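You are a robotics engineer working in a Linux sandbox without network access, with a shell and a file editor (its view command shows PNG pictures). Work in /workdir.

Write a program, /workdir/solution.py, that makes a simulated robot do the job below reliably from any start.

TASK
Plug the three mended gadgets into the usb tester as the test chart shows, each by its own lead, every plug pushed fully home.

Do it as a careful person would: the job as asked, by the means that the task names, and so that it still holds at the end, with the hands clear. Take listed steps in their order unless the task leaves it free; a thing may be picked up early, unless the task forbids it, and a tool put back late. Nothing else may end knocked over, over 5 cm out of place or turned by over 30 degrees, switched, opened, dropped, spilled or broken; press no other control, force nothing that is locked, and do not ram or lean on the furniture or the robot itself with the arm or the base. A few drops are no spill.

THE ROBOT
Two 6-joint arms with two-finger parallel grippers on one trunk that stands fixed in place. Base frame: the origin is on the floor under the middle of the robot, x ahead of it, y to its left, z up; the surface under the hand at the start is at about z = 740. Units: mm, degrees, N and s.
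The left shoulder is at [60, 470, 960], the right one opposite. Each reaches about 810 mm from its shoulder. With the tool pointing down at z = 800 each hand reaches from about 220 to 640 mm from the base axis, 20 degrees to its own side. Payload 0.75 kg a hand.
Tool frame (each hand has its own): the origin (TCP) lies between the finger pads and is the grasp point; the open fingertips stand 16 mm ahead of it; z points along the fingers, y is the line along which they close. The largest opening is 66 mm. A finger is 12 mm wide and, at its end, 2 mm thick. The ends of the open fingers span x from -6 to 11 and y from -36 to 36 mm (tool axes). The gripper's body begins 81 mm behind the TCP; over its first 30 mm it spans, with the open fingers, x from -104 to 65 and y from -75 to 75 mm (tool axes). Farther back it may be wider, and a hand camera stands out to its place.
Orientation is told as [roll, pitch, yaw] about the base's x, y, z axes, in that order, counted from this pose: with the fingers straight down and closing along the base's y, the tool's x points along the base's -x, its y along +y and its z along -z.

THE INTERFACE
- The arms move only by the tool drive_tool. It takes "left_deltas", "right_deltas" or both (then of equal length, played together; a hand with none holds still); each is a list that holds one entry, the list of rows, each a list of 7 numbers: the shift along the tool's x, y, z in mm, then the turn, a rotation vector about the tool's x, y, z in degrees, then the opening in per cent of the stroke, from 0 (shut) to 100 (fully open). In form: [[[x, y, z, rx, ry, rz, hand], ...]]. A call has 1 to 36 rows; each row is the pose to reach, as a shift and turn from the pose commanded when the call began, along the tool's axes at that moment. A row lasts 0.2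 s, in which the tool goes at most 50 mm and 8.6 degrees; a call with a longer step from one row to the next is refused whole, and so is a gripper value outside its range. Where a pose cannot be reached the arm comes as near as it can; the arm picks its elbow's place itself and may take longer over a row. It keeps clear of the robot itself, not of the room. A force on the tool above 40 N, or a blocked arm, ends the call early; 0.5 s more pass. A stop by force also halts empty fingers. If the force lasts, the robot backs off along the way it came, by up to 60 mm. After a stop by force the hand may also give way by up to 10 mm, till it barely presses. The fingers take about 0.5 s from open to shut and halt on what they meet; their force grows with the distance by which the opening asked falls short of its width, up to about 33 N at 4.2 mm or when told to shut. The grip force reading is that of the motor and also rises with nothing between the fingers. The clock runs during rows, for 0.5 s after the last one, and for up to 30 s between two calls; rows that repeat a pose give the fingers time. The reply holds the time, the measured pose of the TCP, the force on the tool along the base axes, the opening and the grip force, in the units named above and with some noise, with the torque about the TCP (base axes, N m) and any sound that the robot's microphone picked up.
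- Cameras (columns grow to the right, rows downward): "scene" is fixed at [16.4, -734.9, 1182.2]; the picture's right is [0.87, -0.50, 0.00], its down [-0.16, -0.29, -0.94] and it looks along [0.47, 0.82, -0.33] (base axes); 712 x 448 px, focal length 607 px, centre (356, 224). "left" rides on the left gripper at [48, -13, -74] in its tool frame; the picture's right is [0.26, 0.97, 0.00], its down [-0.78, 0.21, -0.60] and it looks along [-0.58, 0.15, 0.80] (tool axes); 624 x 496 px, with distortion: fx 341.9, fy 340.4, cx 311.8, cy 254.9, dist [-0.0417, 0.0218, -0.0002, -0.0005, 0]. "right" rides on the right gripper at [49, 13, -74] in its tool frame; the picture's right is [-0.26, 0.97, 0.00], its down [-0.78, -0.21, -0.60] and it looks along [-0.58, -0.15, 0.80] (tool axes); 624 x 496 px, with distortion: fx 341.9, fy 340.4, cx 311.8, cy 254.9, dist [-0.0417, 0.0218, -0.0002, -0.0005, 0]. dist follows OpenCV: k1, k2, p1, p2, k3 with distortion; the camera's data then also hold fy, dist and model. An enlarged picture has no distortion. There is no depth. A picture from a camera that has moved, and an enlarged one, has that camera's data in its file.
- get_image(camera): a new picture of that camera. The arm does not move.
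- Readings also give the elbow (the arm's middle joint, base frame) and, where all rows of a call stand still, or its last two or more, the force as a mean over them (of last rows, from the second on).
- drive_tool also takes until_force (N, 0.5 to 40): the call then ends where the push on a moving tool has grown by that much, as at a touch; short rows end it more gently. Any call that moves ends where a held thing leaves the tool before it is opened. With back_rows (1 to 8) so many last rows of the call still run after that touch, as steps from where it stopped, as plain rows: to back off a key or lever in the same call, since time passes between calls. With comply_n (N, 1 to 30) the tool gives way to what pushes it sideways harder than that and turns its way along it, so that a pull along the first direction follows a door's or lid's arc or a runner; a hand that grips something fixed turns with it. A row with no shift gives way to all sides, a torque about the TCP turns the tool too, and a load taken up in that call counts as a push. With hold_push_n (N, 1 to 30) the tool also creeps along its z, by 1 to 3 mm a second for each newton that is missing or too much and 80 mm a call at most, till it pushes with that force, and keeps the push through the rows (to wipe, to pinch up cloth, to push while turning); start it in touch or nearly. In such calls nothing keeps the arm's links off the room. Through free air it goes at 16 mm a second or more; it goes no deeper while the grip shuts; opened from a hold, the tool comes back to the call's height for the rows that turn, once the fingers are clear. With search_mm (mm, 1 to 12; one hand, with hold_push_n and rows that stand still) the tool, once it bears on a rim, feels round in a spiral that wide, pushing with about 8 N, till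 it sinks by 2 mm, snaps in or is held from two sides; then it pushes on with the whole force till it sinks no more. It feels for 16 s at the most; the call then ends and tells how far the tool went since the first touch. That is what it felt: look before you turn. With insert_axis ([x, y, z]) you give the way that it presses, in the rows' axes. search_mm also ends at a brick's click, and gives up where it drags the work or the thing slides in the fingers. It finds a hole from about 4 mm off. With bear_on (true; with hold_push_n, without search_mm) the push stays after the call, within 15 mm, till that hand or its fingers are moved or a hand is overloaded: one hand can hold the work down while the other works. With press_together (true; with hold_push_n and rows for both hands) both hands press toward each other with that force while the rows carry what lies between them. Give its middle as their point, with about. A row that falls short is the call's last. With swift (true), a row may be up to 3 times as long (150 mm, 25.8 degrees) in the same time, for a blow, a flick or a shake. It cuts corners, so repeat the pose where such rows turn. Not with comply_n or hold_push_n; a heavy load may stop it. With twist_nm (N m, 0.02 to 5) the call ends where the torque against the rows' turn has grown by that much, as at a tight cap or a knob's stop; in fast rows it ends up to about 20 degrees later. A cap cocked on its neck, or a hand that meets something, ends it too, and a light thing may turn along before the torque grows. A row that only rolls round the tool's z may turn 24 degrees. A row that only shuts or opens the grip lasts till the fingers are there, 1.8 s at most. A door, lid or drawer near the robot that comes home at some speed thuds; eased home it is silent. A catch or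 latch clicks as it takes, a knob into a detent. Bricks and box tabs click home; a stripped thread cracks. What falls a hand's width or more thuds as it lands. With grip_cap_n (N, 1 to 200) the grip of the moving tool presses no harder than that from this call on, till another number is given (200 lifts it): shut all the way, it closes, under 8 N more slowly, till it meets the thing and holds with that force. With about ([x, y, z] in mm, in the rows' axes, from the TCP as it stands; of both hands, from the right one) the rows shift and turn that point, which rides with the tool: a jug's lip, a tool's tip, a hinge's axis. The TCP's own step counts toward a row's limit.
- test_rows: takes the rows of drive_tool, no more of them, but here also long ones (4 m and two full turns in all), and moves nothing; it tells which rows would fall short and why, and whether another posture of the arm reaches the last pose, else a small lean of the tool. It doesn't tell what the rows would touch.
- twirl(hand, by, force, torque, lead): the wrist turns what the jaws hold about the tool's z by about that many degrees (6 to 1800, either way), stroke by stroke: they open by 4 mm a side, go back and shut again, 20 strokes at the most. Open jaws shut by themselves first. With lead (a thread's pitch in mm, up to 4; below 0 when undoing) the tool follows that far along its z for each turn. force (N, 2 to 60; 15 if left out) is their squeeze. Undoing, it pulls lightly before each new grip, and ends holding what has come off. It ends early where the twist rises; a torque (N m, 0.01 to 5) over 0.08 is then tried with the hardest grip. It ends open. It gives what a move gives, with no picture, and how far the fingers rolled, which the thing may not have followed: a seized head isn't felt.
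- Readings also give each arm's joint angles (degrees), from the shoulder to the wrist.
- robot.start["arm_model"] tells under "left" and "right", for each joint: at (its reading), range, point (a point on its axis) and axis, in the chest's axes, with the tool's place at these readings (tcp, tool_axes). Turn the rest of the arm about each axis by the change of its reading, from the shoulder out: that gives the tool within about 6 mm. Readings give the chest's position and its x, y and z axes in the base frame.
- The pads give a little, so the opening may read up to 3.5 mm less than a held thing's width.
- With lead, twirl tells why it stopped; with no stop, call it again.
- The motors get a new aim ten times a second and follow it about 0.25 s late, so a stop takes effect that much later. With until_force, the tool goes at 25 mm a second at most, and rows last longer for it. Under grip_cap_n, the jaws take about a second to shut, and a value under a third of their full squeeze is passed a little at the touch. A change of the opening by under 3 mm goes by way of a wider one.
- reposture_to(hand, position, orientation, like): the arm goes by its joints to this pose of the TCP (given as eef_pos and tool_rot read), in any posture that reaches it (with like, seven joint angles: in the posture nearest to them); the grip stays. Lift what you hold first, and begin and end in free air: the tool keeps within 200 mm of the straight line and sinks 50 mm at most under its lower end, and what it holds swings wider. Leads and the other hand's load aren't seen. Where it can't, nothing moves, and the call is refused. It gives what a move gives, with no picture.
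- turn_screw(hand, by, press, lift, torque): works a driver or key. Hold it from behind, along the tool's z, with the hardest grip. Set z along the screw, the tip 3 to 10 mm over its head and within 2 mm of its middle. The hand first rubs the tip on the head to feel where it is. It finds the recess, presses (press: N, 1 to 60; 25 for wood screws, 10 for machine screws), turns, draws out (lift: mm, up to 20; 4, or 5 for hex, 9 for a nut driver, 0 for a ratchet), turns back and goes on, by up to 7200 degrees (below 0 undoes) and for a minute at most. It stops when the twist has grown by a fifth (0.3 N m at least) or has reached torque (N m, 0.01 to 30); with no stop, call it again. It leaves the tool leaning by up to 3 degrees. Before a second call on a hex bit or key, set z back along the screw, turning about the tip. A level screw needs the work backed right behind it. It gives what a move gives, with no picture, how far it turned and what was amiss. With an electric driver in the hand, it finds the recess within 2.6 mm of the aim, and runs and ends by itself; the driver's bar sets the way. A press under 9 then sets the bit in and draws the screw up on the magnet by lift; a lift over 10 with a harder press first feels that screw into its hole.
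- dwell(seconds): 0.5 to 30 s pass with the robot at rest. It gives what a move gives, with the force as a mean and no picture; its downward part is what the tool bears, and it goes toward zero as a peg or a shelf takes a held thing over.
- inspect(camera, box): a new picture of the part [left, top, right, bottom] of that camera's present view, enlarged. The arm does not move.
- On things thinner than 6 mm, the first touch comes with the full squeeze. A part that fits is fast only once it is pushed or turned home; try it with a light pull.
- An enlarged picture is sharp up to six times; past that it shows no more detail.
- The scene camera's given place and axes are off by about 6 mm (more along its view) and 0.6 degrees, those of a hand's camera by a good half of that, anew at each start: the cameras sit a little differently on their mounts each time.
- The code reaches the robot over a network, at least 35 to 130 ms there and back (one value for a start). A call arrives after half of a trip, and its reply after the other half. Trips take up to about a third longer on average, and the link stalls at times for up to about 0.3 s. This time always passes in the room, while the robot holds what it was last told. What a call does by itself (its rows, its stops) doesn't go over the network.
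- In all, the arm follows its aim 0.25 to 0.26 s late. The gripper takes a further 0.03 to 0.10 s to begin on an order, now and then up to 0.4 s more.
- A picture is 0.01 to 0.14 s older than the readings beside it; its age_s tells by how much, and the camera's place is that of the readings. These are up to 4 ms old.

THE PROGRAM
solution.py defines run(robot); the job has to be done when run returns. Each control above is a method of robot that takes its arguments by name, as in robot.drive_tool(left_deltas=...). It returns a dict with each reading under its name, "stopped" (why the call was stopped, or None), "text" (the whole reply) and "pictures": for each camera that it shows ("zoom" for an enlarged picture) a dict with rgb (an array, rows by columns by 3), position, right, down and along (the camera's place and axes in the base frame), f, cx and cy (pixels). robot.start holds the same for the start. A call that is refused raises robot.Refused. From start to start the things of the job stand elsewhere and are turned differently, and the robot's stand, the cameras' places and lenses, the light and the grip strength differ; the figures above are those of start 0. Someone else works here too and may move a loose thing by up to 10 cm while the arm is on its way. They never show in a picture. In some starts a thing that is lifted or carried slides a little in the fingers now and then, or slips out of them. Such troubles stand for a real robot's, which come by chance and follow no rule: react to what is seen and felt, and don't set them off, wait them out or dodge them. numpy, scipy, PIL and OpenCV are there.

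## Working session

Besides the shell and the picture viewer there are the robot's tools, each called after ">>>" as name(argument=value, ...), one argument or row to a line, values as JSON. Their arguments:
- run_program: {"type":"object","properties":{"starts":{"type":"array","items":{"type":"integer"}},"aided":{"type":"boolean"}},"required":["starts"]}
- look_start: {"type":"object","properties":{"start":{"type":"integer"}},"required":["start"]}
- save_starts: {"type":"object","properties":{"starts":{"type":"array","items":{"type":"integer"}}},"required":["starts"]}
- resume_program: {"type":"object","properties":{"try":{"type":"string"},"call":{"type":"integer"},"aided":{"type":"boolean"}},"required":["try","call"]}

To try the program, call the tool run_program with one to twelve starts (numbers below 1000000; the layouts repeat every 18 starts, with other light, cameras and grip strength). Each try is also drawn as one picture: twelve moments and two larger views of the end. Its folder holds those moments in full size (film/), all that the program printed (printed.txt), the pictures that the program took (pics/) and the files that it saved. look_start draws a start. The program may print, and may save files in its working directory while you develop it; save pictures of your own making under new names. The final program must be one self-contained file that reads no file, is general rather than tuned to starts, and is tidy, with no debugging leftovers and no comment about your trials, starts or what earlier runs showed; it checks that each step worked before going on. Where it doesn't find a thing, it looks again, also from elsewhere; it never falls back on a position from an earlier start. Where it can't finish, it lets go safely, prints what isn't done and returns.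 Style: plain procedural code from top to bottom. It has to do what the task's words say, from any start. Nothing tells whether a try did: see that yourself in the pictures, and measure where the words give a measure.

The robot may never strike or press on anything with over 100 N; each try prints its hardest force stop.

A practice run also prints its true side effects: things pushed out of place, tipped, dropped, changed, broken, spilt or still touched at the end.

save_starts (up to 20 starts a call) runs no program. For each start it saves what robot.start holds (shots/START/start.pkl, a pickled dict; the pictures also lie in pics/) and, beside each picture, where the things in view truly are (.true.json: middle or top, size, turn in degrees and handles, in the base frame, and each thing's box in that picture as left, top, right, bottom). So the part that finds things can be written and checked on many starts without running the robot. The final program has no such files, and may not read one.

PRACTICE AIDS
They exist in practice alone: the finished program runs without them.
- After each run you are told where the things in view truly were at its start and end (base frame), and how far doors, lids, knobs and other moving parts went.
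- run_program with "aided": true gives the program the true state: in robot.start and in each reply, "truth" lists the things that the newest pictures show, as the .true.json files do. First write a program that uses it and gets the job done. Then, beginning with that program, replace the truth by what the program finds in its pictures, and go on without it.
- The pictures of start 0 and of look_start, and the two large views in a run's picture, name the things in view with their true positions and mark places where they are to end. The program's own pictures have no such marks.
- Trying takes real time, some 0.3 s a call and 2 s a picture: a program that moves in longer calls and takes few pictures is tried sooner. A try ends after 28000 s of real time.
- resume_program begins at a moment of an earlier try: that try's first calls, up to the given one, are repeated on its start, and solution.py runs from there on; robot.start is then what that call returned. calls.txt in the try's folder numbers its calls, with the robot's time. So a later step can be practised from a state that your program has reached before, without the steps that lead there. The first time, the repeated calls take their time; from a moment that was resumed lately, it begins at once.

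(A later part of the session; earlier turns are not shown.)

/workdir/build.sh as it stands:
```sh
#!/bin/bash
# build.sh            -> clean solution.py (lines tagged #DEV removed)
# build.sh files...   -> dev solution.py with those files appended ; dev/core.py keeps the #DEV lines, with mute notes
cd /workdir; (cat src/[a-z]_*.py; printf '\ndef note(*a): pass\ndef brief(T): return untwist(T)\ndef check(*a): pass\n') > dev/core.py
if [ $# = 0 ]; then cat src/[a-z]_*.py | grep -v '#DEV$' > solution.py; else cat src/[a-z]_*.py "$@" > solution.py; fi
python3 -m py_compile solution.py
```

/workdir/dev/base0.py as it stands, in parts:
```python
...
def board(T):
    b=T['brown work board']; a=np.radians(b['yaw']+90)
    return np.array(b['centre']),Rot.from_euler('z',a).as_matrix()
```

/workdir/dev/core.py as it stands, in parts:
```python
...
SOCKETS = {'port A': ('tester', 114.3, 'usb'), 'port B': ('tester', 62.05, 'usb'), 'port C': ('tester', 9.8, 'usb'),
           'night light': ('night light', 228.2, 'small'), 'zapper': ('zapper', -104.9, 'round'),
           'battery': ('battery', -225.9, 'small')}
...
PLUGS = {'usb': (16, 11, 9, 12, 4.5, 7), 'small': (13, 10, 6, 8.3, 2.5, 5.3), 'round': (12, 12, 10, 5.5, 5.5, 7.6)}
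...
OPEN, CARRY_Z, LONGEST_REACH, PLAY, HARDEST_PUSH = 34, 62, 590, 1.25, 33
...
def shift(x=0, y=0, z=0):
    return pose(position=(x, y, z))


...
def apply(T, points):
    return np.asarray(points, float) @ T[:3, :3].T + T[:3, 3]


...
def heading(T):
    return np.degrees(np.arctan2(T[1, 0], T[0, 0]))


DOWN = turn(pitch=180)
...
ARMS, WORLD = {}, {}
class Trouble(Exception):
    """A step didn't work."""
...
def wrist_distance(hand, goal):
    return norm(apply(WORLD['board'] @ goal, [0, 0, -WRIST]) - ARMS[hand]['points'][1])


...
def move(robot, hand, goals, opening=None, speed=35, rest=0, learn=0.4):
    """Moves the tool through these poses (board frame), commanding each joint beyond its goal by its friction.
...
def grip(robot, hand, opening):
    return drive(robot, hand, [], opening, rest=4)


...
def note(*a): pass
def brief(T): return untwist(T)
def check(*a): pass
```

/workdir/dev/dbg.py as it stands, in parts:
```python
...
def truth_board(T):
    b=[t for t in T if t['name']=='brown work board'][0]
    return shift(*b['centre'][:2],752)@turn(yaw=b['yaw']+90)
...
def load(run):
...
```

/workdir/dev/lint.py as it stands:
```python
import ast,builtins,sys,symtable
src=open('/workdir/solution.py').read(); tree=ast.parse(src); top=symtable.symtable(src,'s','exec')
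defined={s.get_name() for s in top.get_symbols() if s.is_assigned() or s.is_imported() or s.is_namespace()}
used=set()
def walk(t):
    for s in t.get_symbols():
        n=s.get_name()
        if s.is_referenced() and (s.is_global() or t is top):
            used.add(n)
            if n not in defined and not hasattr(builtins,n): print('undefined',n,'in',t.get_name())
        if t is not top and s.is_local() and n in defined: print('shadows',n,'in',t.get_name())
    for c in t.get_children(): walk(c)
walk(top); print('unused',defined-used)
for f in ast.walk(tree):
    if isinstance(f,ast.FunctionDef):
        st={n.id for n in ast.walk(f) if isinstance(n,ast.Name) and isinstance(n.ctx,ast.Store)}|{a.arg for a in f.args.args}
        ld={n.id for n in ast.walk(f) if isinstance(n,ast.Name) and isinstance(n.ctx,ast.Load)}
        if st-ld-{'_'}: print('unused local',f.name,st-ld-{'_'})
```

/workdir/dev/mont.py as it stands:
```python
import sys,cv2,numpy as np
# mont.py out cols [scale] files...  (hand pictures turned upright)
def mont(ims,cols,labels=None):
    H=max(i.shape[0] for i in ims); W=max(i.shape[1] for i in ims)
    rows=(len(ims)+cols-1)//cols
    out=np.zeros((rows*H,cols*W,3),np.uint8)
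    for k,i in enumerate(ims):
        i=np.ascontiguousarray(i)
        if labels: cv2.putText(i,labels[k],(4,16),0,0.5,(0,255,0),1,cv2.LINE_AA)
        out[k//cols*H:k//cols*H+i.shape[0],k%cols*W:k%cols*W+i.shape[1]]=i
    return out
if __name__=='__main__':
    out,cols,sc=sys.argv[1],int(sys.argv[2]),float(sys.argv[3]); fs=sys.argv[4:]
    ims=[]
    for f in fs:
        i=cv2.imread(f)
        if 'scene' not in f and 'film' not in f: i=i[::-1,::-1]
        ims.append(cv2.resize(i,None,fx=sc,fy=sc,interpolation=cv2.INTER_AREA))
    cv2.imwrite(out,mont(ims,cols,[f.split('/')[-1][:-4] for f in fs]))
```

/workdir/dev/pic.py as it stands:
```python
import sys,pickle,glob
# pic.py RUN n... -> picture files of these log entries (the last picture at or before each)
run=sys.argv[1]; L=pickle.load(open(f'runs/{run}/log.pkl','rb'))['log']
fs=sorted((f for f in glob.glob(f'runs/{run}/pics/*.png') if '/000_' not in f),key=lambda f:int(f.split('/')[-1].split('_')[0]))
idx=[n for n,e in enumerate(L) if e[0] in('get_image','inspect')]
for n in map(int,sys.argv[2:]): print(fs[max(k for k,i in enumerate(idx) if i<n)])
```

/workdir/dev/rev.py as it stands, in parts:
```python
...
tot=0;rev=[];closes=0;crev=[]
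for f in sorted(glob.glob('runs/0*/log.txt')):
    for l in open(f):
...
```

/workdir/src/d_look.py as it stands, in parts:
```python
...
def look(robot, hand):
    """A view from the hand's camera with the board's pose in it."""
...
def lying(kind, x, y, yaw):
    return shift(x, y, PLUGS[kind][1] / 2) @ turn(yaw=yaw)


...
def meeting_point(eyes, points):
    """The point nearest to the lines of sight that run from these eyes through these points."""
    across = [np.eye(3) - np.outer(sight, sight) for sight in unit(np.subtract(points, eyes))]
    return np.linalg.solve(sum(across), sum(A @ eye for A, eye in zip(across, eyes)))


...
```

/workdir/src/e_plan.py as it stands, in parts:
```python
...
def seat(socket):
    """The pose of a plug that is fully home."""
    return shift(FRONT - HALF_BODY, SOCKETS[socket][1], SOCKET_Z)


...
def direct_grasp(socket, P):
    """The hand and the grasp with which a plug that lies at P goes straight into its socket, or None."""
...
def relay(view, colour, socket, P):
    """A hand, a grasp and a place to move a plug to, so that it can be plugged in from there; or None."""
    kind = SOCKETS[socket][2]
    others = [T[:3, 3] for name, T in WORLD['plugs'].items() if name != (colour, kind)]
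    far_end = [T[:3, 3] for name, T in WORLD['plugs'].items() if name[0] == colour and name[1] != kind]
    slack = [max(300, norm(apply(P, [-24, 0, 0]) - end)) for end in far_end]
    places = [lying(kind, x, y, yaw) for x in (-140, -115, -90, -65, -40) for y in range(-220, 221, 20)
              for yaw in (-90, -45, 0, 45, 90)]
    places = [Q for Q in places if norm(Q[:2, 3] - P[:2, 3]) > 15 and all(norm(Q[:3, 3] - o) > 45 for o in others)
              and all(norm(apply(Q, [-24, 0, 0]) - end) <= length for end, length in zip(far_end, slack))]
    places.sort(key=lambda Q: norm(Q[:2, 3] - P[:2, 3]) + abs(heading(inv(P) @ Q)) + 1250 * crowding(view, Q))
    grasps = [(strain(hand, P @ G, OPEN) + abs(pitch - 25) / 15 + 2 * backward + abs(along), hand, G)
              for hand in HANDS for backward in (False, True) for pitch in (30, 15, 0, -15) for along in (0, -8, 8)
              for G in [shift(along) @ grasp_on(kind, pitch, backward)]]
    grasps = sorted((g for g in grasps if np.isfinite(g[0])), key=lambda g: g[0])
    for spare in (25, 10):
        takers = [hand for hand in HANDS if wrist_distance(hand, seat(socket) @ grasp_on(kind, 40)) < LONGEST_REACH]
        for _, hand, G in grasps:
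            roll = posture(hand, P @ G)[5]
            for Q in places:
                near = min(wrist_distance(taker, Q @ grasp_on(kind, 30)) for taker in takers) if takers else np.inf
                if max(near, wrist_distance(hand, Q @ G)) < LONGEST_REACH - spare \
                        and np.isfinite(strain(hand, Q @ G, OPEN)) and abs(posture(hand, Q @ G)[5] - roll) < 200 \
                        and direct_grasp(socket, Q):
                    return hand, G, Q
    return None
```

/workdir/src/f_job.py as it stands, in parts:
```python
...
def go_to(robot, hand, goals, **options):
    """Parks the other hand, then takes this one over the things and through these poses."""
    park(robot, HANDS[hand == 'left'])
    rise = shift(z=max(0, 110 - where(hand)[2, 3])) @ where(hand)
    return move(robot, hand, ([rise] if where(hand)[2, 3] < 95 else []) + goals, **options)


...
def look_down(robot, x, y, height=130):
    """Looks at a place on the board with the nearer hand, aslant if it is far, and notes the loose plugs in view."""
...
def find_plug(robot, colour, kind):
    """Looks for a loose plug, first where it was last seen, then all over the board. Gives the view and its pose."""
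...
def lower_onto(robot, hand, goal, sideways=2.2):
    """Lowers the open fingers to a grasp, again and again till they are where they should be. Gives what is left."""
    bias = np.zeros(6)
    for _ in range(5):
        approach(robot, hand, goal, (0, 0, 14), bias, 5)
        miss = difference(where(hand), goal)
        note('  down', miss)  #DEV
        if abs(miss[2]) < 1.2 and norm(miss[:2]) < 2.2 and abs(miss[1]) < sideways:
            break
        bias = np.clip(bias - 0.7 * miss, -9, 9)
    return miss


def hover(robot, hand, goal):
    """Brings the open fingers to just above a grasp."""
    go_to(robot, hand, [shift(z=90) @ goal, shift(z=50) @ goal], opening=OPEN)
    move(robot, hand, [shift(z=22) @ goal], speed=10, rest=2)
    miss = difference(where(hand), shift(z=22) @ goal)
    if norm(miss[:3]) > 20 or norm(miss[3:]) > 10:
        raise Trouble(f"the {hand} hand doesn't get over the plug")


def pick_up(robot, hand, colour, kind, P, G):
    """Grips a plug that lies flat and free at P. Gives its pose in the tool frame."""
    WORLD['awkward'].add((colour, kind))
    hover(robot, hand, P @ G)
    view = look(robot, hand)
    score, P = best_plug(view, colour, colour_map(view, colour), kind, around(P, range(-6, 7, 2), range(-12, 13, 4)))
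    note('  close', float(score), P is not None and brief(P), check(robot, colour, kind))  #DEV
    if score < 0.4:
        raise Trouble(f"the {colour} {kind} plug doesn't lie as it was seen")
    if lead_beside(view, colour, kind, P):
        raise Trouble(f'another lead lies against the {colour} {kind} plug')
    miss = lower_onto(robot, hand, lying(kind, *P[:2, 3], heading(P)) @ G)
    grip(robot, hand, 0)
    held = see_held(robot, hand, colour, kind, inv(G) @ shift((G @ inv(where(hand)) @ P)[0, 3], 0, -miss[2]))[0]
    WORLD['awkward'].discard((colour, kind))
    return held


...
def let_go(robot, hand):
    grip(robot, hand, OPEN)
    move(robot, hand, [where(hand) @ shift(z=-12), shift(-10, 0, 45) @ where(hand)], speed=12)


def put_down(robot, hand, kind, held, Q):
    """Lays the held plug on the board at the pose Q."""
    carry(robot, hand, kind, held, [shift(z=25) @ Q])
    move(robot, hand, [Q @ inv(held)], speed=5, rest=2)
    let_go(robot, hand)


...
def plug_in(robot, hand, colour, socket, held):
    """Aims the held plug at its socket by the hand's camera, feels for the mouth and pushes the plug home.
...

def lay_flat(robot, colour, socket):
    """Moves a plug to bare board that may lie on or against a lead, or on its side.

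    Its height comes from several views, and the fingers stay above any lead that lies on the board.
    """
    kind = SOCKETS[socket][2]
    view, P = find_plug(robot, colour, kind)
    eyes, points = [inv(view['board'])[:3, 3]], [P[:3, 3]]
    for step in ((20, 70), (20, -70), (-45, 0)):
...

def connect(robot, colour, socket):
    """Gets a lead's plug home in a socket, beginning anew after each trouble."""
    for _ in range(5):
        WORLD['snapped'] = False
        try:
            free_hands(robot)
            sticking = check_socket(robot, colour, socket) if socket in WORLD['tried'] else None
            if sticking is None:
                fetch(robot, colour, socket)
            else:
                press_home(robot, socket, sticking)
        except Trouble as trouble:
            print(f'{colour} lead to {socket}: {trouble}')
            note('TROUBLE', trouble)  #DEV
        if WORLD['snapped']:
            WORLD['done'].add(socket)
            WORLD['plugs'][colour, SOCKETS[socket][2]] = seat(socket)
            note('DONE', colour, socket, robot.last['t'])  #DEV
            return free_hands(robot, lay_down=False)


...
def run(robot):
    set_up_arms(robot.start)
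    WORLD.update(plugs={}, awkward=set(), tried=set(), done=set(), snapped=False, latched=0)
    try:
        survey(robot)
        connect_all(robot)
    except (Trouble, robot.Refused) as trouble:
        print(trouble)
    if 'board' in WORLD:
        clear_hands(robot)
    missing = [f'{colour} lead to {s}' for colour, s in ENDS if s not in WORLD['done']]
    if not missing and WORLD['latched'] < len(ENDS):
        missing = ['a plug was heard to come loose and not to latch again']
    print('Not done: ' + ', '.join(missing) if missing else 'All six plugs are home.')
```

```bash
cd /workdir; python3 - <<'E'
p='src/f_job.py'; s=open(p).read()
def rep(a,b):
    global s
    assert s.count(a)==1,(a,s.count(a)); s=s.replace(a,b)
rep("""        note('  down', miss)  #DEV
""","""        note('  down', miss)  #DEV
        if miss[2] > 6:
            raise Trouble(f'something lies in the way of the {hand} fingers')
""")
rep('''def hover(robot, hand, goal):
    """Brings the open fingers to just above a grasp."""
    go_to(robot, hand, [shift(z=90) @ goal, shift(z=50) @ goal], opening=OPEN)''','''def hover(robot, hand, goal, opening):
    """Brings the open fingers to just above a grasp."""
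    go_to(robot, hand, [shift(z=90) @ goal, shift(z=50) @ goal], opening=opening)''')
rep("""    WORLD['awkward'].add((colour, kind))
    hover(robot, hand, P @ G)
""","""    WORLD['missed'][colour, kind] = P
    hover(robot, hand, P @ G, OPEN)
""")
rep("""    WORLD['awkward'].discard((colour, kind))
    return held
""","""    del WORLD['missed'][colour, kind]
    return held
""")
a=s.index('def lay_flat'); b=s.index('def connect(')
s=s[:a]+'''def lay_flat(robot, colour, socket, view, P):
    """Moves a plug that was seen at P, and may lie on or against a lead, to bare board.

    Its height comes from several views. The fingers open just enough and stay above any lead that lies on the board.
    """
    kind, eyes, points = SOCKETS[socket][2], [inv(view['board'])[:3, 3]], [P[:3, 3]]
    for step in ((20, 70), (20, -70), (-45, 0)):
        other = look_down(robot, *P[:2, 3] + step)
        if (colour, kind) in other['plugs'] and norm(other['plugs'][colour, kind][1][:3, 3] - P[:3, 3]) < 25:
            eyes.append(inv(other['board'])[:3, 3])
            points.append(other['plugs'][colour, kind][1][:3, 3])
    x, y, z = meeting_point(eyes, points) if len(eyes) > 1 else P[:3, 3]
    P = shift(z=np.clip(z - PLUGS[kind][1] / 2, 3.5, 30)) @ lying(kind, x, y, heading(P))
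    hand, G, Q = relay(view, colour, socket, P)
    note('LAY FLAT', colour, kind, len(eyes), brief(P), check(robot, colour, kind), hand, brief(G @ DOWN), brief(Q))  #DEV
    hover(robot, hand, P @ G, PLUGS[kind][0] + 11)
    look(robot, hand)
    lower_onto(robot, hand, P @ G)
    grip(robot, hand, 0)
    note('  gap', ARMS[hand]['gap'])  #DEV
    if not 7 < ARMS[hand]['gap'] < PLUGS[kind][0] + 2.3:
        raise Trouble(f"the {hand} hand doesn't hold the plug")
    move(robot, hand, [shift(z=CARRY_Z - T[2, 3]) @ T @ G for T in (P, Q)] + [shift(z=12) @ Q @ G], speed=20)
    let_go(robot, hand)
    WORLD['plugs'][colour, kind] = Q


def fetch(robot, colour, socket):
    """Takes a loose plug to its socket, by way of a better place on the board if no hand can do it in one go."""
    kind = SOCKETS[socket][2]
    for _ in range(4):
        view, P = find_plug(robot, colour, kind)
        P, missed = lying(kind, *P[:2, 3], heading(P)), WORLD['missed'].pop((colour, kind), None)
        if missed is not None and norm(missed[:2, 3] - P[:2, 3]) < 25:
            lay_flat(robot, colour, socket, view, P)
            continue
        direct = direct_grasp(socket, P)
        if direct:
            hand, G = direct
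            note('DIRECT', colour, socket, hand, brief(G @ DOWN)[4], wrist_distance(hand, P @ G), wrist_distance(hand, seat(socket) @ G))  #DEV
            held = pick_up(robot, hand, colour, kind, P, G)
            WORLD['tried'].add(socket)
            return plug_in(robot, hand, colour, socket, held)
        hand, G, Q = relay(view, colour, socket, P)
        note('RELAY', colour, socket, hand, brief(G @ DOWN), brief(Q))  #DEV
        put_down(robot, hand, kind, pick_up(robot, hand, colour, kind, P, G), Q)
        WORLD['plugs'][colour, kind] = Q
    raise Trouble(f"the {colour} {kind} plug doesn't stay where it is put")


'''+s[b:]
rep("awkward=set()","missed={}")
open(p,'w').write(s)
p='src/e_plan.py'; s=open(p).read()
rep('''so that it can be plugged in from there; or None."""''','''so that it can be plugged in from there."""''')
rep('''                    return hand, G, Q
    return None
''','''                    return hand, G, Q
    raise Trouble(f'no hand gets the {colour} {kind} plug to its socket')
''')
open(p,'w').write(s)
E
grep -n "gap " runs/03[123]*/log.txt | awk '{print $1,$3,$4}' | tr '\n' ';' | sed 's/runs\///g; s/\/log.txt//g' | cut -c1-2500; echo; cat dev/resume.py; sed -n 1,40p dev/faults.py
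```

```text
032_start156:70:[85] 15.0 ;033_start156:180:[199] 14.6 ;033_start156:309:[358] 15.2 ;033_start160:157:[170] 14.9 ;033_start160:255:[283] 14.6 ;033_start160:353:[392] 15.0 ;033_start161:156:[178] 15.0 ;033_start161:243:[278] 14.8 ;033_start161:301:[353] 17.7 ;033_start161:349:[406] 15.0 ;033_start161:372:[430] 15.3 ;033_start161:425:[497] 15.2 ;033_start161:450:[531] 15.0 ;033_start161:501:[597] 9.9 ;033_start161:529:[638] 10.3 ;033_start161:565:[688] 10.0 ;033_start161:588:[720] 10.1 ;033_start161:611:[752] 10.1 ;033_start161:715:[879] 13.2 ;033_start161:795:[972] 15.1 ;033_start161:822:[1007] 0.1 ;033_start161:848:[1039] 10.3 ;033_start161:873:[1069] 10.0 ;033_start161:919:[1117] 10.0 ;033_start161:952:[1150] 9.9 ;033_start161:982:[1184] 10.0 ;033_start161:1024:[1222] 9.9 ;033_start161:1052:[1255] 10.2 ;033_start162:186:[216] 14.7 ;033_start162:319:[377] 14.6 ;033_start162:756:[893] 14.9 ;033_start162:958:[1106] 0.1 ;033_start162:1197:[1359] 8.8 ;033_start163:133:[154] 1.9 ;033_start163:164:[184] 0.0 ;033_start163:224:[249] 14.8 ;033_start163:336:[384] 17.5 ;033_start163:361:[409] 17.2 ;033_start163:478:[524] 11.1 ;033_start163:541:[583] 10.6 ;033_start163:602:[641] 11.9 ;033_start163:644:[687] 14.7 ;033_start163:713:[766] 17.6 ;033_start163:741:[798] 17.6 ;033_start163:770:[828] 14.9 ;033_start163:994:[1063] 14.9 ;033_start163:1027:[1099] 17.9 ;033_start163:1048:[1126] 17.8 ;033_start163:1089:[1179] 14.8 ;033_start163:1274:[1372] 17.1 ;033_start163:1307:[1410] 18.0 ;033_start163:1331:[1440] 14.8 ;033_start163:1358:[1474] 15.2 ;033_start164:170:[192] 14.8 ;033_start164:211:[245] 15.1 ;033_start164:322:[377] 14.9 ;033_start164:355:[417] 15.1 ;033_start164:448:[528] 0.0 ;033_start164:484:[575] 9.7 ;033_start164:508:[608] 17.9 ;033_start164:571:[681] 14.7 ;033_start164:599:[718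] 15.0 ;033_start164:638:[766] 18.3 ;033_start164:664:[801] 14.8 ;033_start164:703:[852] 14.6 ;033_start164:759:[917] 17.8 ;033_start164:785:[952] 17.7 ;033_start164:811:[987] 17.8 ;033_start164:836:[1018] 9.6 ;033_start164:863:[1054] 18.0 ;


def trial(robot):
    start = pickle.load(open('/workdir/shots/156/start.pkl', 'rb'))
    set_up_arms(start)
    done = {'zapper', 'port B', 'battery', 'night light'}
    WORLD.update(plugs={}, awkward=set(), tried=set(done), done=done, snapped=False, latched=len(done))
    find_board(start['pictures']['scene'])
    for hand in HANDS: locate_hand(hand, hand_view(hand, start['pictures'][hand]))
    r = robot.dwell(seconds=0.5); take_reading(r)
    for h in HANDS:
        ARMS[h]['command'] = forward(h, ARMS[h]['angles'] + SAG)[0]
        ARMS[h]['opening'] = ARMS[h]['gap']
    grip(robot, 'left', OPEN); drive(robot, 'left', [shift(z=80) @ ARMS['left']['command']])
    for y in (150, -150): look_down(robot, -90, y, 150)
    global ENDS
    ENDS = ENDS[::-1]
    connect_all(robot); clear_hands(robot); print(WORLD['done'], WORLD['latched'])

# ---- development: drops at random moments
_drive = drive
FAULT = {'left': 4, 'rng': None}
def drive(robot, hand, commands, opening=None, speed=35, rest=0):
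    arm = ARMS[hand]
    if FAULT['rng'] is None: FAULT['rng'] = np.random.default_rng(int(abs(robot.start['left_eef_pos'][0] * 10 + robot.start['right_eef_pos'][1] * 1000)))
    rng = FAULT['rng']
    if FAULT['left'] and arm['opening'] == 0 and opening is None and arm['gap'] > 3 and commands and rng.random() < {20: .3, 3: .07, 1.3: .05}.get(speed, 0):
        FAULT['left'] -= 1
        k = rng.integers(1, len(commands)) if len(commands) > 1 else 0
        before = commands[k - 1] if k else arm['command']
        r = _drive(robot, hand, commands[:k] + [before @ twist(untwist(inv(before) @ commands[k]) * rng.random())], None, speed, 1)
        if 'snap' in str(r.get('heard')): return r
        note('FAULT', speed, brief(where(hand) @ DOWN))
        _drive(robot, hand, [], arm['gap'] + 8, rest=6)
        if speed != 1.3: _drive(robot, hand, [], 0, rest=4)
        else:
            _drive(robot, hand, [arm['command'] @ shift(z=-25)], speed=8, rest=1); _drive(robot, hand, [], 0, rest=4)
        raise Trouble('fake slip')
    return _drive(robot, hand, commands, opening, speed, rest)
```

```bash
cd /workdir; sed -i 's/awkward=set()/missed={}/' dev/resume.py; rm dev/set2.pkl; ./build.sh dev/hook.py dev/faults5.py; python3 dev/lint.py 2>&1 | grep -v shadows | head
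```

```text
unused {'true_board', 'status', 'dev_zoom'}
unused local carry {'side'}
```

>>> run_program(
  starts=[161,162,163,164],
  aided=true,
)

```text
start 161: the program ran to its end; ended at 1161 s after 468 calls; force stops 0; side effects: none; picture: runs/034_start161/film.png
truly, at the start (base frame, mm): white lead middle [307.0, -26.0, 754.0]; white small plug middle [304.0, 169.0, 757.0], turned 1.0 degrees; white usb plug middle [310.0, -223.0, 757.0], turned -179.0 degrees; orange lead middle [357.0, -56.0, 754.0]; orange usb plug middle [355.0, 156.0, 757.0], turned 1.0 degrees; orange small plug middle [360.0, -266.0, 757.0], turned -179.0 degrees; black lead middle [406.0, -35.0, 754.0]; black usb plug middle [405.0, 162.0, 757.0], turned 1.0 degrees; black round plug middle [410.0, -232.0, 758.0], turned -179.0 degrees; brown work board middle [442.0, -44.0, 752.0], turned -89.0 degrees; usb tester middle [536.0, 19.0, 787.0], turned -89.0 degrees; wooden night light middle [529.0, 185.0, 806.0], turned -89.0 degrees; pocket bug zapper middle [539.0, -148.0, 804.0], turned -89.0 degrees; blue battery pack middle [540.0, -269.0, 778.0], turned -89.0 degrees
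truly, at the end (base frame, mm): white lead middle [381.0, 131.0, 769.0]; white small plug middle [481.0, 184.0, 786.0], turned -89.0 degrees; white usb plug middle [484.0, 69.0, 786.0], turned -89.0 degrees; orange lead middle [397.0, -136.0, 769.0]; orange usb plug middle [486.0, -34.0, 786.0], turned -89.0 degrees; orange small plug middle [487.0, -269.0, 786.0], turned -92.0 degrees; black lead middle [392.0, -60.0, 765.0]; black usb plug middle [484.0, 17.0, 785.0], turned -90.0 degrees; black round plug middle [486.0, -149.0, 785.0], turned -89.0 degrees; folded blue shirt middle [391.0, -475.0, 771.0], turned -89.0 degrees; folded blue shirt middle [390.0, -483.0, 750.0], turned -91.0 degrees; green football shirt middle [502.0, 367.0, 776.0]; white wash tub middle [500.0, 365.0, 775.0], turned -90.0 degrees; blue battery pack middle [543.0, -269.0, 778.0], turned -89.0 degrees; wooden night light middle [532.0, 184.0, 806.0], turned -89.0 degrees; pocket bug zapper middle [541.0, -148.0, 804.0], turned -89.0 degrees
orange lead to battery: fake slip
orange lead to port C: fake slip
orange lead to port C: another lead lies against the orange usb plug
orange lead to port C: fake slip
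orange lead to port C: fake slip
orange lead to port C: another lead lies against the orange usb plug
white lead to port A: fake slip
white lead to port A: fake slip
All six plugs are home.

start 162: the program ran to its end; ended at 1275 s after 481 calls; force stops 0; side effects: none; picture: runs/034_start162/film.png
truly, at the start (base frame, mm): white lead middle [356.0, -33.0, 754.0]; white small plug middle [353.0, 162.0, 757.0], turned 1.0 degrees; white usb plug middle [358.0, -230.0, 757.0], turned -179.0 degrees; orange lead middle [405.0, -63.0, 754.0]; orange usb plug middle [403.0, 149.0, 757.0], turned 1.0 degrees; orange small plug middle [409.0, -273.0, 757.0], turned -179.0 degrees; black lead middle [455.0, -41.0, 754.0]; black usb plug middle [453.0, 155.0, 757.0], turned 1.0 degrees; black round plug middle [459.0, -238.0, 758.0], turned -179.0 degrees; blue battery pack middle [589.0, -276.0, 778.0], turned -89.0 degrees; folded blue shirt middle [441.0, -475.0, 771.0], turned -89.0 degrees; pocket bug zapper middle [587.0, -155.0, 804.0], turned -89.0 degrees; folded blue shirt middle [440.0, -483.0, 750.0], turned -91.0 degrees; brown work board middle [491.0, -51.0, 752.0], turned -89.0 degrees; usb tester middle [585.0, 12.0, 787.0], turned -89.0 degrees; wooden night light middle [578.0, 178.0, 806.0], turned -89.0 degrees
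truly, at the end (base frame, mm): white lead middle [429.0, 123.0, 768.0]; white small plug middle [530.0, 177.0, 786.0], turned -90.0 degrees; white usb plug middle [533.0, 62.0, 786.0], turned -89.0 degrees; orange lead middle [441.0, -155.0, 768.0]; orange usb plug middle [534.0, -41.0, 786.0], turned -89.0 degrees; orange small plug middle [536.0, -276.0, 786.0], turned -89.0 degrees; black lead middle [437.0, -76.0, 765.0]; black usb plug middle [528.0, 10.0, 783.0], turned -89.0 degrees; black round plug middle [536.0, -156.0, 786.0], turned -89.0 degrees; folded blue shirt middle [441.0, -475.0, 771.0], turned -89.0 degrees; folded blue shirt middle [440.0, -483.0, 750.0], turned -91.0 degrees; green football shirt middle [552.0, 367.0, 776.0]; white wash tub middle [550.0, 365.0, 775.0], turned -90.0 degrees; blue battery pack middle [592.0, -276.0, 778.0], turned -89.0 degrees; wooden night light middle [581.0, 177.0, 806.0], turned -89.0 degrees; pocket bug zapper middle [590.0, -155.0, 804.0], turned -89.0 degrees
orange lead to battery: fake slip
orange lead to port C: fake slip
orange lead to port C: fake slip
orange lead to port C: another lead lies against the orange usb plug
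orange lead to port C: fake slip
orange lead to port C: another lead lies against the orange usb plug
white lead to port A: fake slip
white lead to port A: fake slip
white lead to port A: another lead lies against the white usb plug
All six plugs are home.

start 163: the program ran to its end; ended at 1444 s after 714 calls; force stops 0; side effects: none; picture: runs/034_start163/film.png
truly, at the start (base frame, mm): white lead middle [317.0, 24.0, 754.0]; white small plug middle [319.0, 219.0, 757.0], turned -1.0 degrees; white usb plug middle [315.0, -173.0, 757.0], turned 179.0 degrees; orange lead middle [366.0, -7.0, 754.0]; orange usb plug middle [368.0, 205.0, 757.0], turned -1.0 degrees; orange small plug middle [364.0, -217.0, 757.0], turned 179.0 degrees; black lead middle [416.0, 13.0, 754.0]; black usb plug middle [419.0, 209.0, 757.0], turned -1.0 degrees; black round plug middle [415.0, -184.0, 758.0], turned 179.0 degrees; brown work board middle [451.0, 2.0, 752.0], turned -91.0 degrees; usb tester middle [547.0, 63.0, 787.0], turned -91.0 degrees; wooden night light middle [544.0, 229.0, 806.0], turned -91.0 degrees; pocket bug zapper middle [545.0, -104.0, 804.0], turned -91.0 degrees; blue battery pack middle [544.0, -225.0, 778.0], turned -91.0 degrees; folded blue shirt middle [391.0, -425.0, 771.0], turned -89.0 degrees; folded blue shirt middle [390.0, -433.0, 750.0], turned -91.0 degrees
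truly, at the end (base frame, mm): white lead middle [395.0, 172.0, 767.0]; white small plug middle [495.0, 229.0, 786.0], turned -91.0 degrees; white usb plug middle [495.0, 114.0, 786.0], turned -90.0 degrees; orange lead middle [409.0, -88.0, 766.0]; orange usb plug middle [494.0, 10.0, 786.0], turned -90.0 degrees; orange small plug middle [490.0, -224.0, 786.0], turned -91.0 degrees; black lead middle [401.0, -19.0, 767.0]; black usb plug middle [494.0, 63.0, 785.0], turned -91.0 degrees; black round plug middle [491.0, -103.0, 785.0], turned -90.0 degrees; folded blue shirt middle [391.0, -425.0, 771.0], turned -89.0 degrees; folded blue shirt middle [390.0, -433.0, 750.0], turned -91.0 degrees; green football shirt middle [502.0, 417.0, 776.0]; white wash tub middle [500.0, 415.0, 775.0], turned -90.0 degrees; wooden night light middle [546.0, 229.0, 806.0], turned -91.0 degrees; blue battery pack middle [546.0, -225.0, 778.0], turned -91.0 degrees; pocket bug zapper middle [547.0, -104.0, 804.0], turned -91.0 degrees
orange lead to battery: fake slip
orange lead to battery: the orange small plug isn't to be seen
orange lead to battery: the orange small plug isn't to be seen
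orange lead to battery: the orange small plug isn't to be seen
orange lead to battery: the orange small plug isn't to be seen
orange lead to port C: fake slip
orange lead to port C: another lead lies against the orange usb plug
orange lead to port C: fake slip
orange lead to port C: the orange usb plug doesn't lie as it was seen
orange lead to port C: fake slip
white lead to port A: fake slip
white lead to port A: fake slip
white lead to port A: the white usb plug isn't to be seen
white lead to port A: the white usb plug doesn't lie as it was seen
white lead to port A: another lead lies against the white usb plug
orange lead to battery: another lead lies against the orange small plug
orange lead to port C: another lead lies against the orange usb plug
orange lead to port C: the orange usb plug doesn't lie as it was seen
orange lead to port C: another lead lies against the orange usb plug
All six plugs are home.

start 164: the program ran to its end; ended at 1029 s after 439 calls; force stops 0; side effects: none; picture: runs/034_start164/film.png
truly, at the start (base frame, mm): white lead middle [274.0, -38.0, 754.0]; white small plug middle [273.0, 158.0, 757.0], turned 1.0 degrees; white usb plug middle [276.0, -234.0, 757.0], turned -180.0 degrees; orange lead middle [324.0, -67.0, 754.0]; orange usb plug middle [323.0, 144.0, 757.0], turned 1.0 degrees; orange small plug middle [326.0, -277.0, 757.0], turned -180.0 degrees; black lead middle [374.0, -47.0, 754.0]; black usb plug middle [373.0, 150.0, 757.0], turned 1.0 degrees; black round plug middle [376.0, -243.0, 758.0], turned -180.0 degrees; usb tester middle [504.0, 6.0, 787.0], turned -90.0 degrees; wooden night light middle [498.0, 172.0, 806.0], turned -90.0 degrees; brown work board middle [410.0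, -56.0, 752.0], turned -90.0 degrees; pocket bug zapper middle [505.0, -161.0, 804.0], turned -90.0 degrees; blue battery pack middle [506.0, -282.0, 778.0], turned -90.0 degrees; green football shirt middle [452.0, 367.0, 776.0]; white wash tub middle [450.0, 365.0, 775.0], turned -90.0 degrees
truly, at the end (base frame, mm): white lead middle [349.0, 118.0, 768.0]; white small plug middle [450.0, 171.0, 786.0], turned -90.0 degrees; white usb plug middle [452.0, 57.0, 786.0], turned -89.0 degrees; orange lead middle [361.0, -154.0, 769.0]; orange usb plug middle [453.0, -47.0, 786.0], turned -89.0 degrees; orange small plug middle [453.0, -282.0, 786.0], turned -90.0 degrees; black lead middle [356.0, -79.0, 767.0]; black usb plug middle [452.0, 5.0, 785.0], turned -90.0 degrees; black round plug middle [454.0, -161.0, 786.0], turned -90.0 degrees; folded blue shirt middle [341.0, -475.0, 771.0], turned -89.0 degrees; folded blue shirt middle [340.0, -483.0, 750.0], turned -91.0 degrees; green football shirt middle [452.0, 367.0, 776.0]; white wash tub middle [450.0, 365.0, 775.0], turned -90.0 degrees; blue battery pack middle [509.0, -282.0, 778.0], turned -90.0 degrees; wooden night light middle [500.0, 171.0, 806.0], turned -90.0 degrees; pocket bug zapper middle [508.0, -160.0, 804.0], turned -90.0 degrees
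orange lead to battery: fake slip
orange lead to port C: fake slip
orange lead to port C: another lead lies against the orange usb plug
orange lead to port C: fake slip
orange lead to port C: fake slip
white lead to port A: fake slip
white lead to port A: another lead lies against the white usb plug
white lead to port A: fake slip
All six plugs are home.
```

```bash
cd /workdir; grep -n -E 'TEXT|RECHECK|DONE|TROUBLE|in socket|empty|LAY|FAULT' runs/034_start162/log.txt | cut -c1-190 | tail -42; grep -E 'RECHECK|TEXT' runs/034_start163/log.txt | cut -c1-150
```

```text
243:[286] TROUBLE fake slip
245:[290]   in socket port A 0.0 False
246:[291]   empty? port A 0.98
264:[314] FAULT port A [  0.67  54.19  54.68   0.     0.   -16.32]
265:[316] TROUBLE fake slip
267:[320]   in socket port A 0.0 False
268:[321]   empty? port A 0.98
278:[330] TROUBLE another lead lies against the white usb plug
280:[332]   in socket port A 0.0 False
281:[333]   empty? port A 0.98
293:[344] LAY FLAT white usb 4 [  0.24  41.09   9.     0.     0.   -21.47] truth [ 1. 41.  7.] -20 tilt 84 [751.0, 767.0] left [ -5.56   0.    13.75   0.   -30.     0.  ] [-40.   20.    5.5 
333:[391] DONE white port A 1004.6
335:[395]   in socket night light 0.89 [-0.66 -0.58  0.08 -0.13 -0.48 -0.02]
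336:[395] RECHECK night light False -0.0 truth [ 40. 227.  34.] 0 tilt 91 [780.0, 791.0]
338:[397]   in socket port A 0.83 [-0.3  -1.49  0.24 -0.2  -0.58 -0.07]
339:[397] RECHECK port A False -0.1 truth [ 41. 113.  34.] 0 tilt 90 [780.0, 792.0]
341:[399]   in socket port B 0.57 [-4.26 -1.13  0.    0.01 -0.23  1.06]
342:[400]   empty? port B 0.49
343:[400] RECHECK port B False 1.1 truth [36. 61. 31.] 1 tilt 98 [774.0, 791.0]
345:[403]   in socket zapper 0.44 [ 2.27 -0.02 -1.27 -0.19 -5.99 -0.21]
346:[404]   empty? zapper 0.07
347:[404] RECHECK zapper False -0.2 truth [  40. -105.   34.] 0 tilt 91 [779.0, 792.0]
349:[406]   in socket battery 0.84 [ 0.68  0.63  0.13  0.2  -0.08  0.15]
350:[406] RECHECK battery False 0.2 truth [  38. -226.   34.] 0 tilt 91 [780.0, 791.0]
352:[408]   in socket port C 0.0 False
353:[409]   empty? port C 0.98
362:[420] LAY FLAT orange usb 4 [-33.16  83.01  10.61   0.     0.    47.11] truth [-32.  83.   7.] 45 tilt 85 [751.0, 766.0] right [ -5.56   0.    13.75   0.   -30.     0.  ] [-40.   20.    
397:[462] DONE orange port C 1219.7
399:[467]   in socket night light 0.88 [-0.4  -0.43  0.07 -0.18 -0.3  -0.12]
400:[467] RECHECK night light False -0.1 truth [ 41. 228.  34.] -1 tilt 91 [780.0, 791.0]
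402:[469]   in socket port A 0.81 [-0.51 -1.2   0.24 -0.27 -0.69 -0.14]
403:[469] RECHECK port A False -0.1 truth [ 42. 113.  34.] 0 tilt 90 [780.0, 791.0]
405:[471]   in socket port B 0.58 [-4.35 -0.54 -1.99 -0.16 -6.24 -0.41]
406:[472]   empty? port B 0.5
407:[472] RECHECK port B False -0.4 truth [36. 61. 31.] 0 tilt 98 [774.0, 791.0]
409:[475]   in socket port C 0.84 [-1.17  0.06  0.15  0.25  0.31 -0.01]
410:[475] RECHECK port C False -0.0 truth [41. 10. 34.] 0 tilt 90 [780.0, 792.0]
412:[477]   in socket zapper 0.44 [ 2.33 -0.09 -1.27 -0.2  -6.   -0.16]
413:[478]   empty? zapper 0.06
414:[478] RECHECK zapper False -0.2 truth [  41. -105.   34.] 0 tilt 91 [779.0, 792.0]
416:[480]   in socket battery 0.84 [ 0.48  0.61  0.14  0.23 -0.14  0.23]
417:[480] RECHECK battery False 0.2 truth [  39. -225.   34.] 0 tilt 91 [780.0, 791.0]
[465] RECHECK night light False 0.1 truth [ 39. 228.  34.] 0 tilt 90 [781.0, 791.0]
[468] RECHECK port B False -2.0 truth [40. 63. 32.] -2 tilt 95 [776.0, 792.0]
[471] RECHECK zapper False -0.0 truth [  42. -104.   34.] 0 tilt 91 [779.0, 792.0]
[683] RECHECK night light False -0.1 truth [ 38. 228.  34.] 0 tilt 91 [780.0, 791.0]
[685] RECHECK port A False 0.2 truth [ 40. 113.  34.] 1 tilt 90 [780.0, 791.0]
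[688] RECHECK port B False -5.4 truth [39. 64. 34.] -5 tilt 91 [780.0, 791.0]
[706] RECHECK port B False -0.9 truth [40. 62. 33.] 0 tilt 91 [779.0, 792.0]
[708] RECHECK port C False 0.2 truth [41.  9. 34.] 1 tilt 90 [780.0, 791.0]
[711] RECHECK zapper False -0.3 truth [  40. -104.   33.] 1 tilt 91 [779.0, 792.0]
[713] RECHECK battery False -0.1 truth [  41. -225.   34.] 0 tilt 90 [781.0, 791.0]
```

```bash
cd /workdir; python3 - <<'E'
import sys; sys.path.insert(0,'dev')
from dbg import *
st,log=load('034_start162'); B=truth_board(st['truth']); last=None
for n,(name,kw,r,s) in enumerate(log):
    if r.get('heard'): print(n,'heard',r['heard'],s['world']['latched'])
    for t in r.get('truth') or []:
        if t['name']=='black usb plug' and n>60:
            x=(tuple(apply(inv(B),t['centre']).round()),t['tilt'])
            if last is None or abs(np.subtract(x[0],last[0])).max()>1 or abs(x[1]-last[1])>1: print(n,name,[int(v) for v in x[0]],x[1],t['yaw']); last=x
E
sed -n 293,312p runs/034_start162/log.txt | cut -c1-170; python3 dev/mont.py v/a.png 2 1.0 $(python3 dev/pic.py 034_start162 348 399 400 472)
```

```text
33 heard snap 0
61 drive_tool [34, 61, 34] 89 -89.0
63 drive_tool [36, 60, 34] 89 -90.0
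65 drive_tool [39, 60, 35] 88 -90.0
66 heard snap 1
66 drive_tool [41, 60, 34] 88 -89.0
85 drive_tool [42, 60, 34] 90 -89.0
122 heard snap 2
163 drive_tool [42, 60, 33] 92 -89.0
201 drive_tool [42, 60, 32] 96 -89.0
202 drive_tool [42, 60, 33] 94 -89.0
257 drive_tool [42, 60, 33] 92 -89.0
258 heard snap 3
308 drive_tool [42, 60, 32] 95 -89.0
328 drive_tool [42, 60, 30] 101 -88.0
330 drive_tool [41, 60, 32] 96 -88.0
348 drive_tool [41, 59, 27] 110 -85.0
350 drive_tool [39, 59, 27] 108 -86.0
351 drive_tool [38, 59, 29] 103 -85.0
352 drive_tool [37, 59, 30] 99 -86.0
386 heard snap 4
458 heard snap 5
[344] LAY FLAT white usb 4 [  0.24  41.09   9.     0.     0.   -21.47] truth [ 1. 41.  7.] -20 tilt 84 [751.0, 767.0] left [ -5.56   0.    13.75   0.   -30.     0.  ] [-4
[348]   look left 0.37 121 jump 1.2
[349]   down [ 3.39  1.12  4.57 -0.05 -0.44 -0.09]
[350]   down [ 2.04 -0.18  1.28 -0.03 -0.35  0.2 ]
[351]   down [-0.67 -0.38 -0.58 -0.05  0.09 -0.1 ]
[352]   gap 15.1
[358]   look right 0.46 231 jump 0.5
[358]   saw orange usb 0.83 [-31.21  82.2    5.5   -0.02  -0.04  46.05] truth [-31.  82.   6.] 46 tilt 87 [751.0, 765.0]
[358]   saw white usb 0.85 [-39.51  25.19   5.58  -0.13  -0.02 -41.83] truth [-40.  25.   7.] -41 tilt 84 [751.0, 767.0]
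[358] DIRECT white port A left -30.0 522.84 541.73
[362]   look left 0.42 145 jump 0.7
[362]   close 0.69 [-39.5   24.68   5.65  -0.4    0.25 -41.29] truth [-40.  25.   7.] -41 tilt 84 [751.0, 767.0]
[363]   down [-0.14 -0.39 -0.62  0.26 -0.05 -0.09]
[365]   look left 0.37 99 jump 0.6
[366]   held 14.8 0.34 slip [-0.7   0.24  1.96 -0.43  4.58 -0.07]
[368]   look left 0.46 154 jump 1.1
[370]   look left 0.43 147 jump 0.3
[371]   held 14.8 0.34 slip [ 0.24  0.03 -1.2   0.29 -5.31 -0.17]
[371]   reach 544.68 True [ 46.36  53.32  59.79 -25.87  51.08  63.27] [ -4.63  -0.32  12.45   0.17 -29.27   0.12] [ 0.77 -0.4   0.12 -2.9  -1.02  0.48  7.08 -6.    5.7  -
[371]   standoff port A mouth [-0.26 -1.    0.03] 0.98 bias [ 1.51  1.35  1.1   0.02  0.02 -0.01] step 0
```

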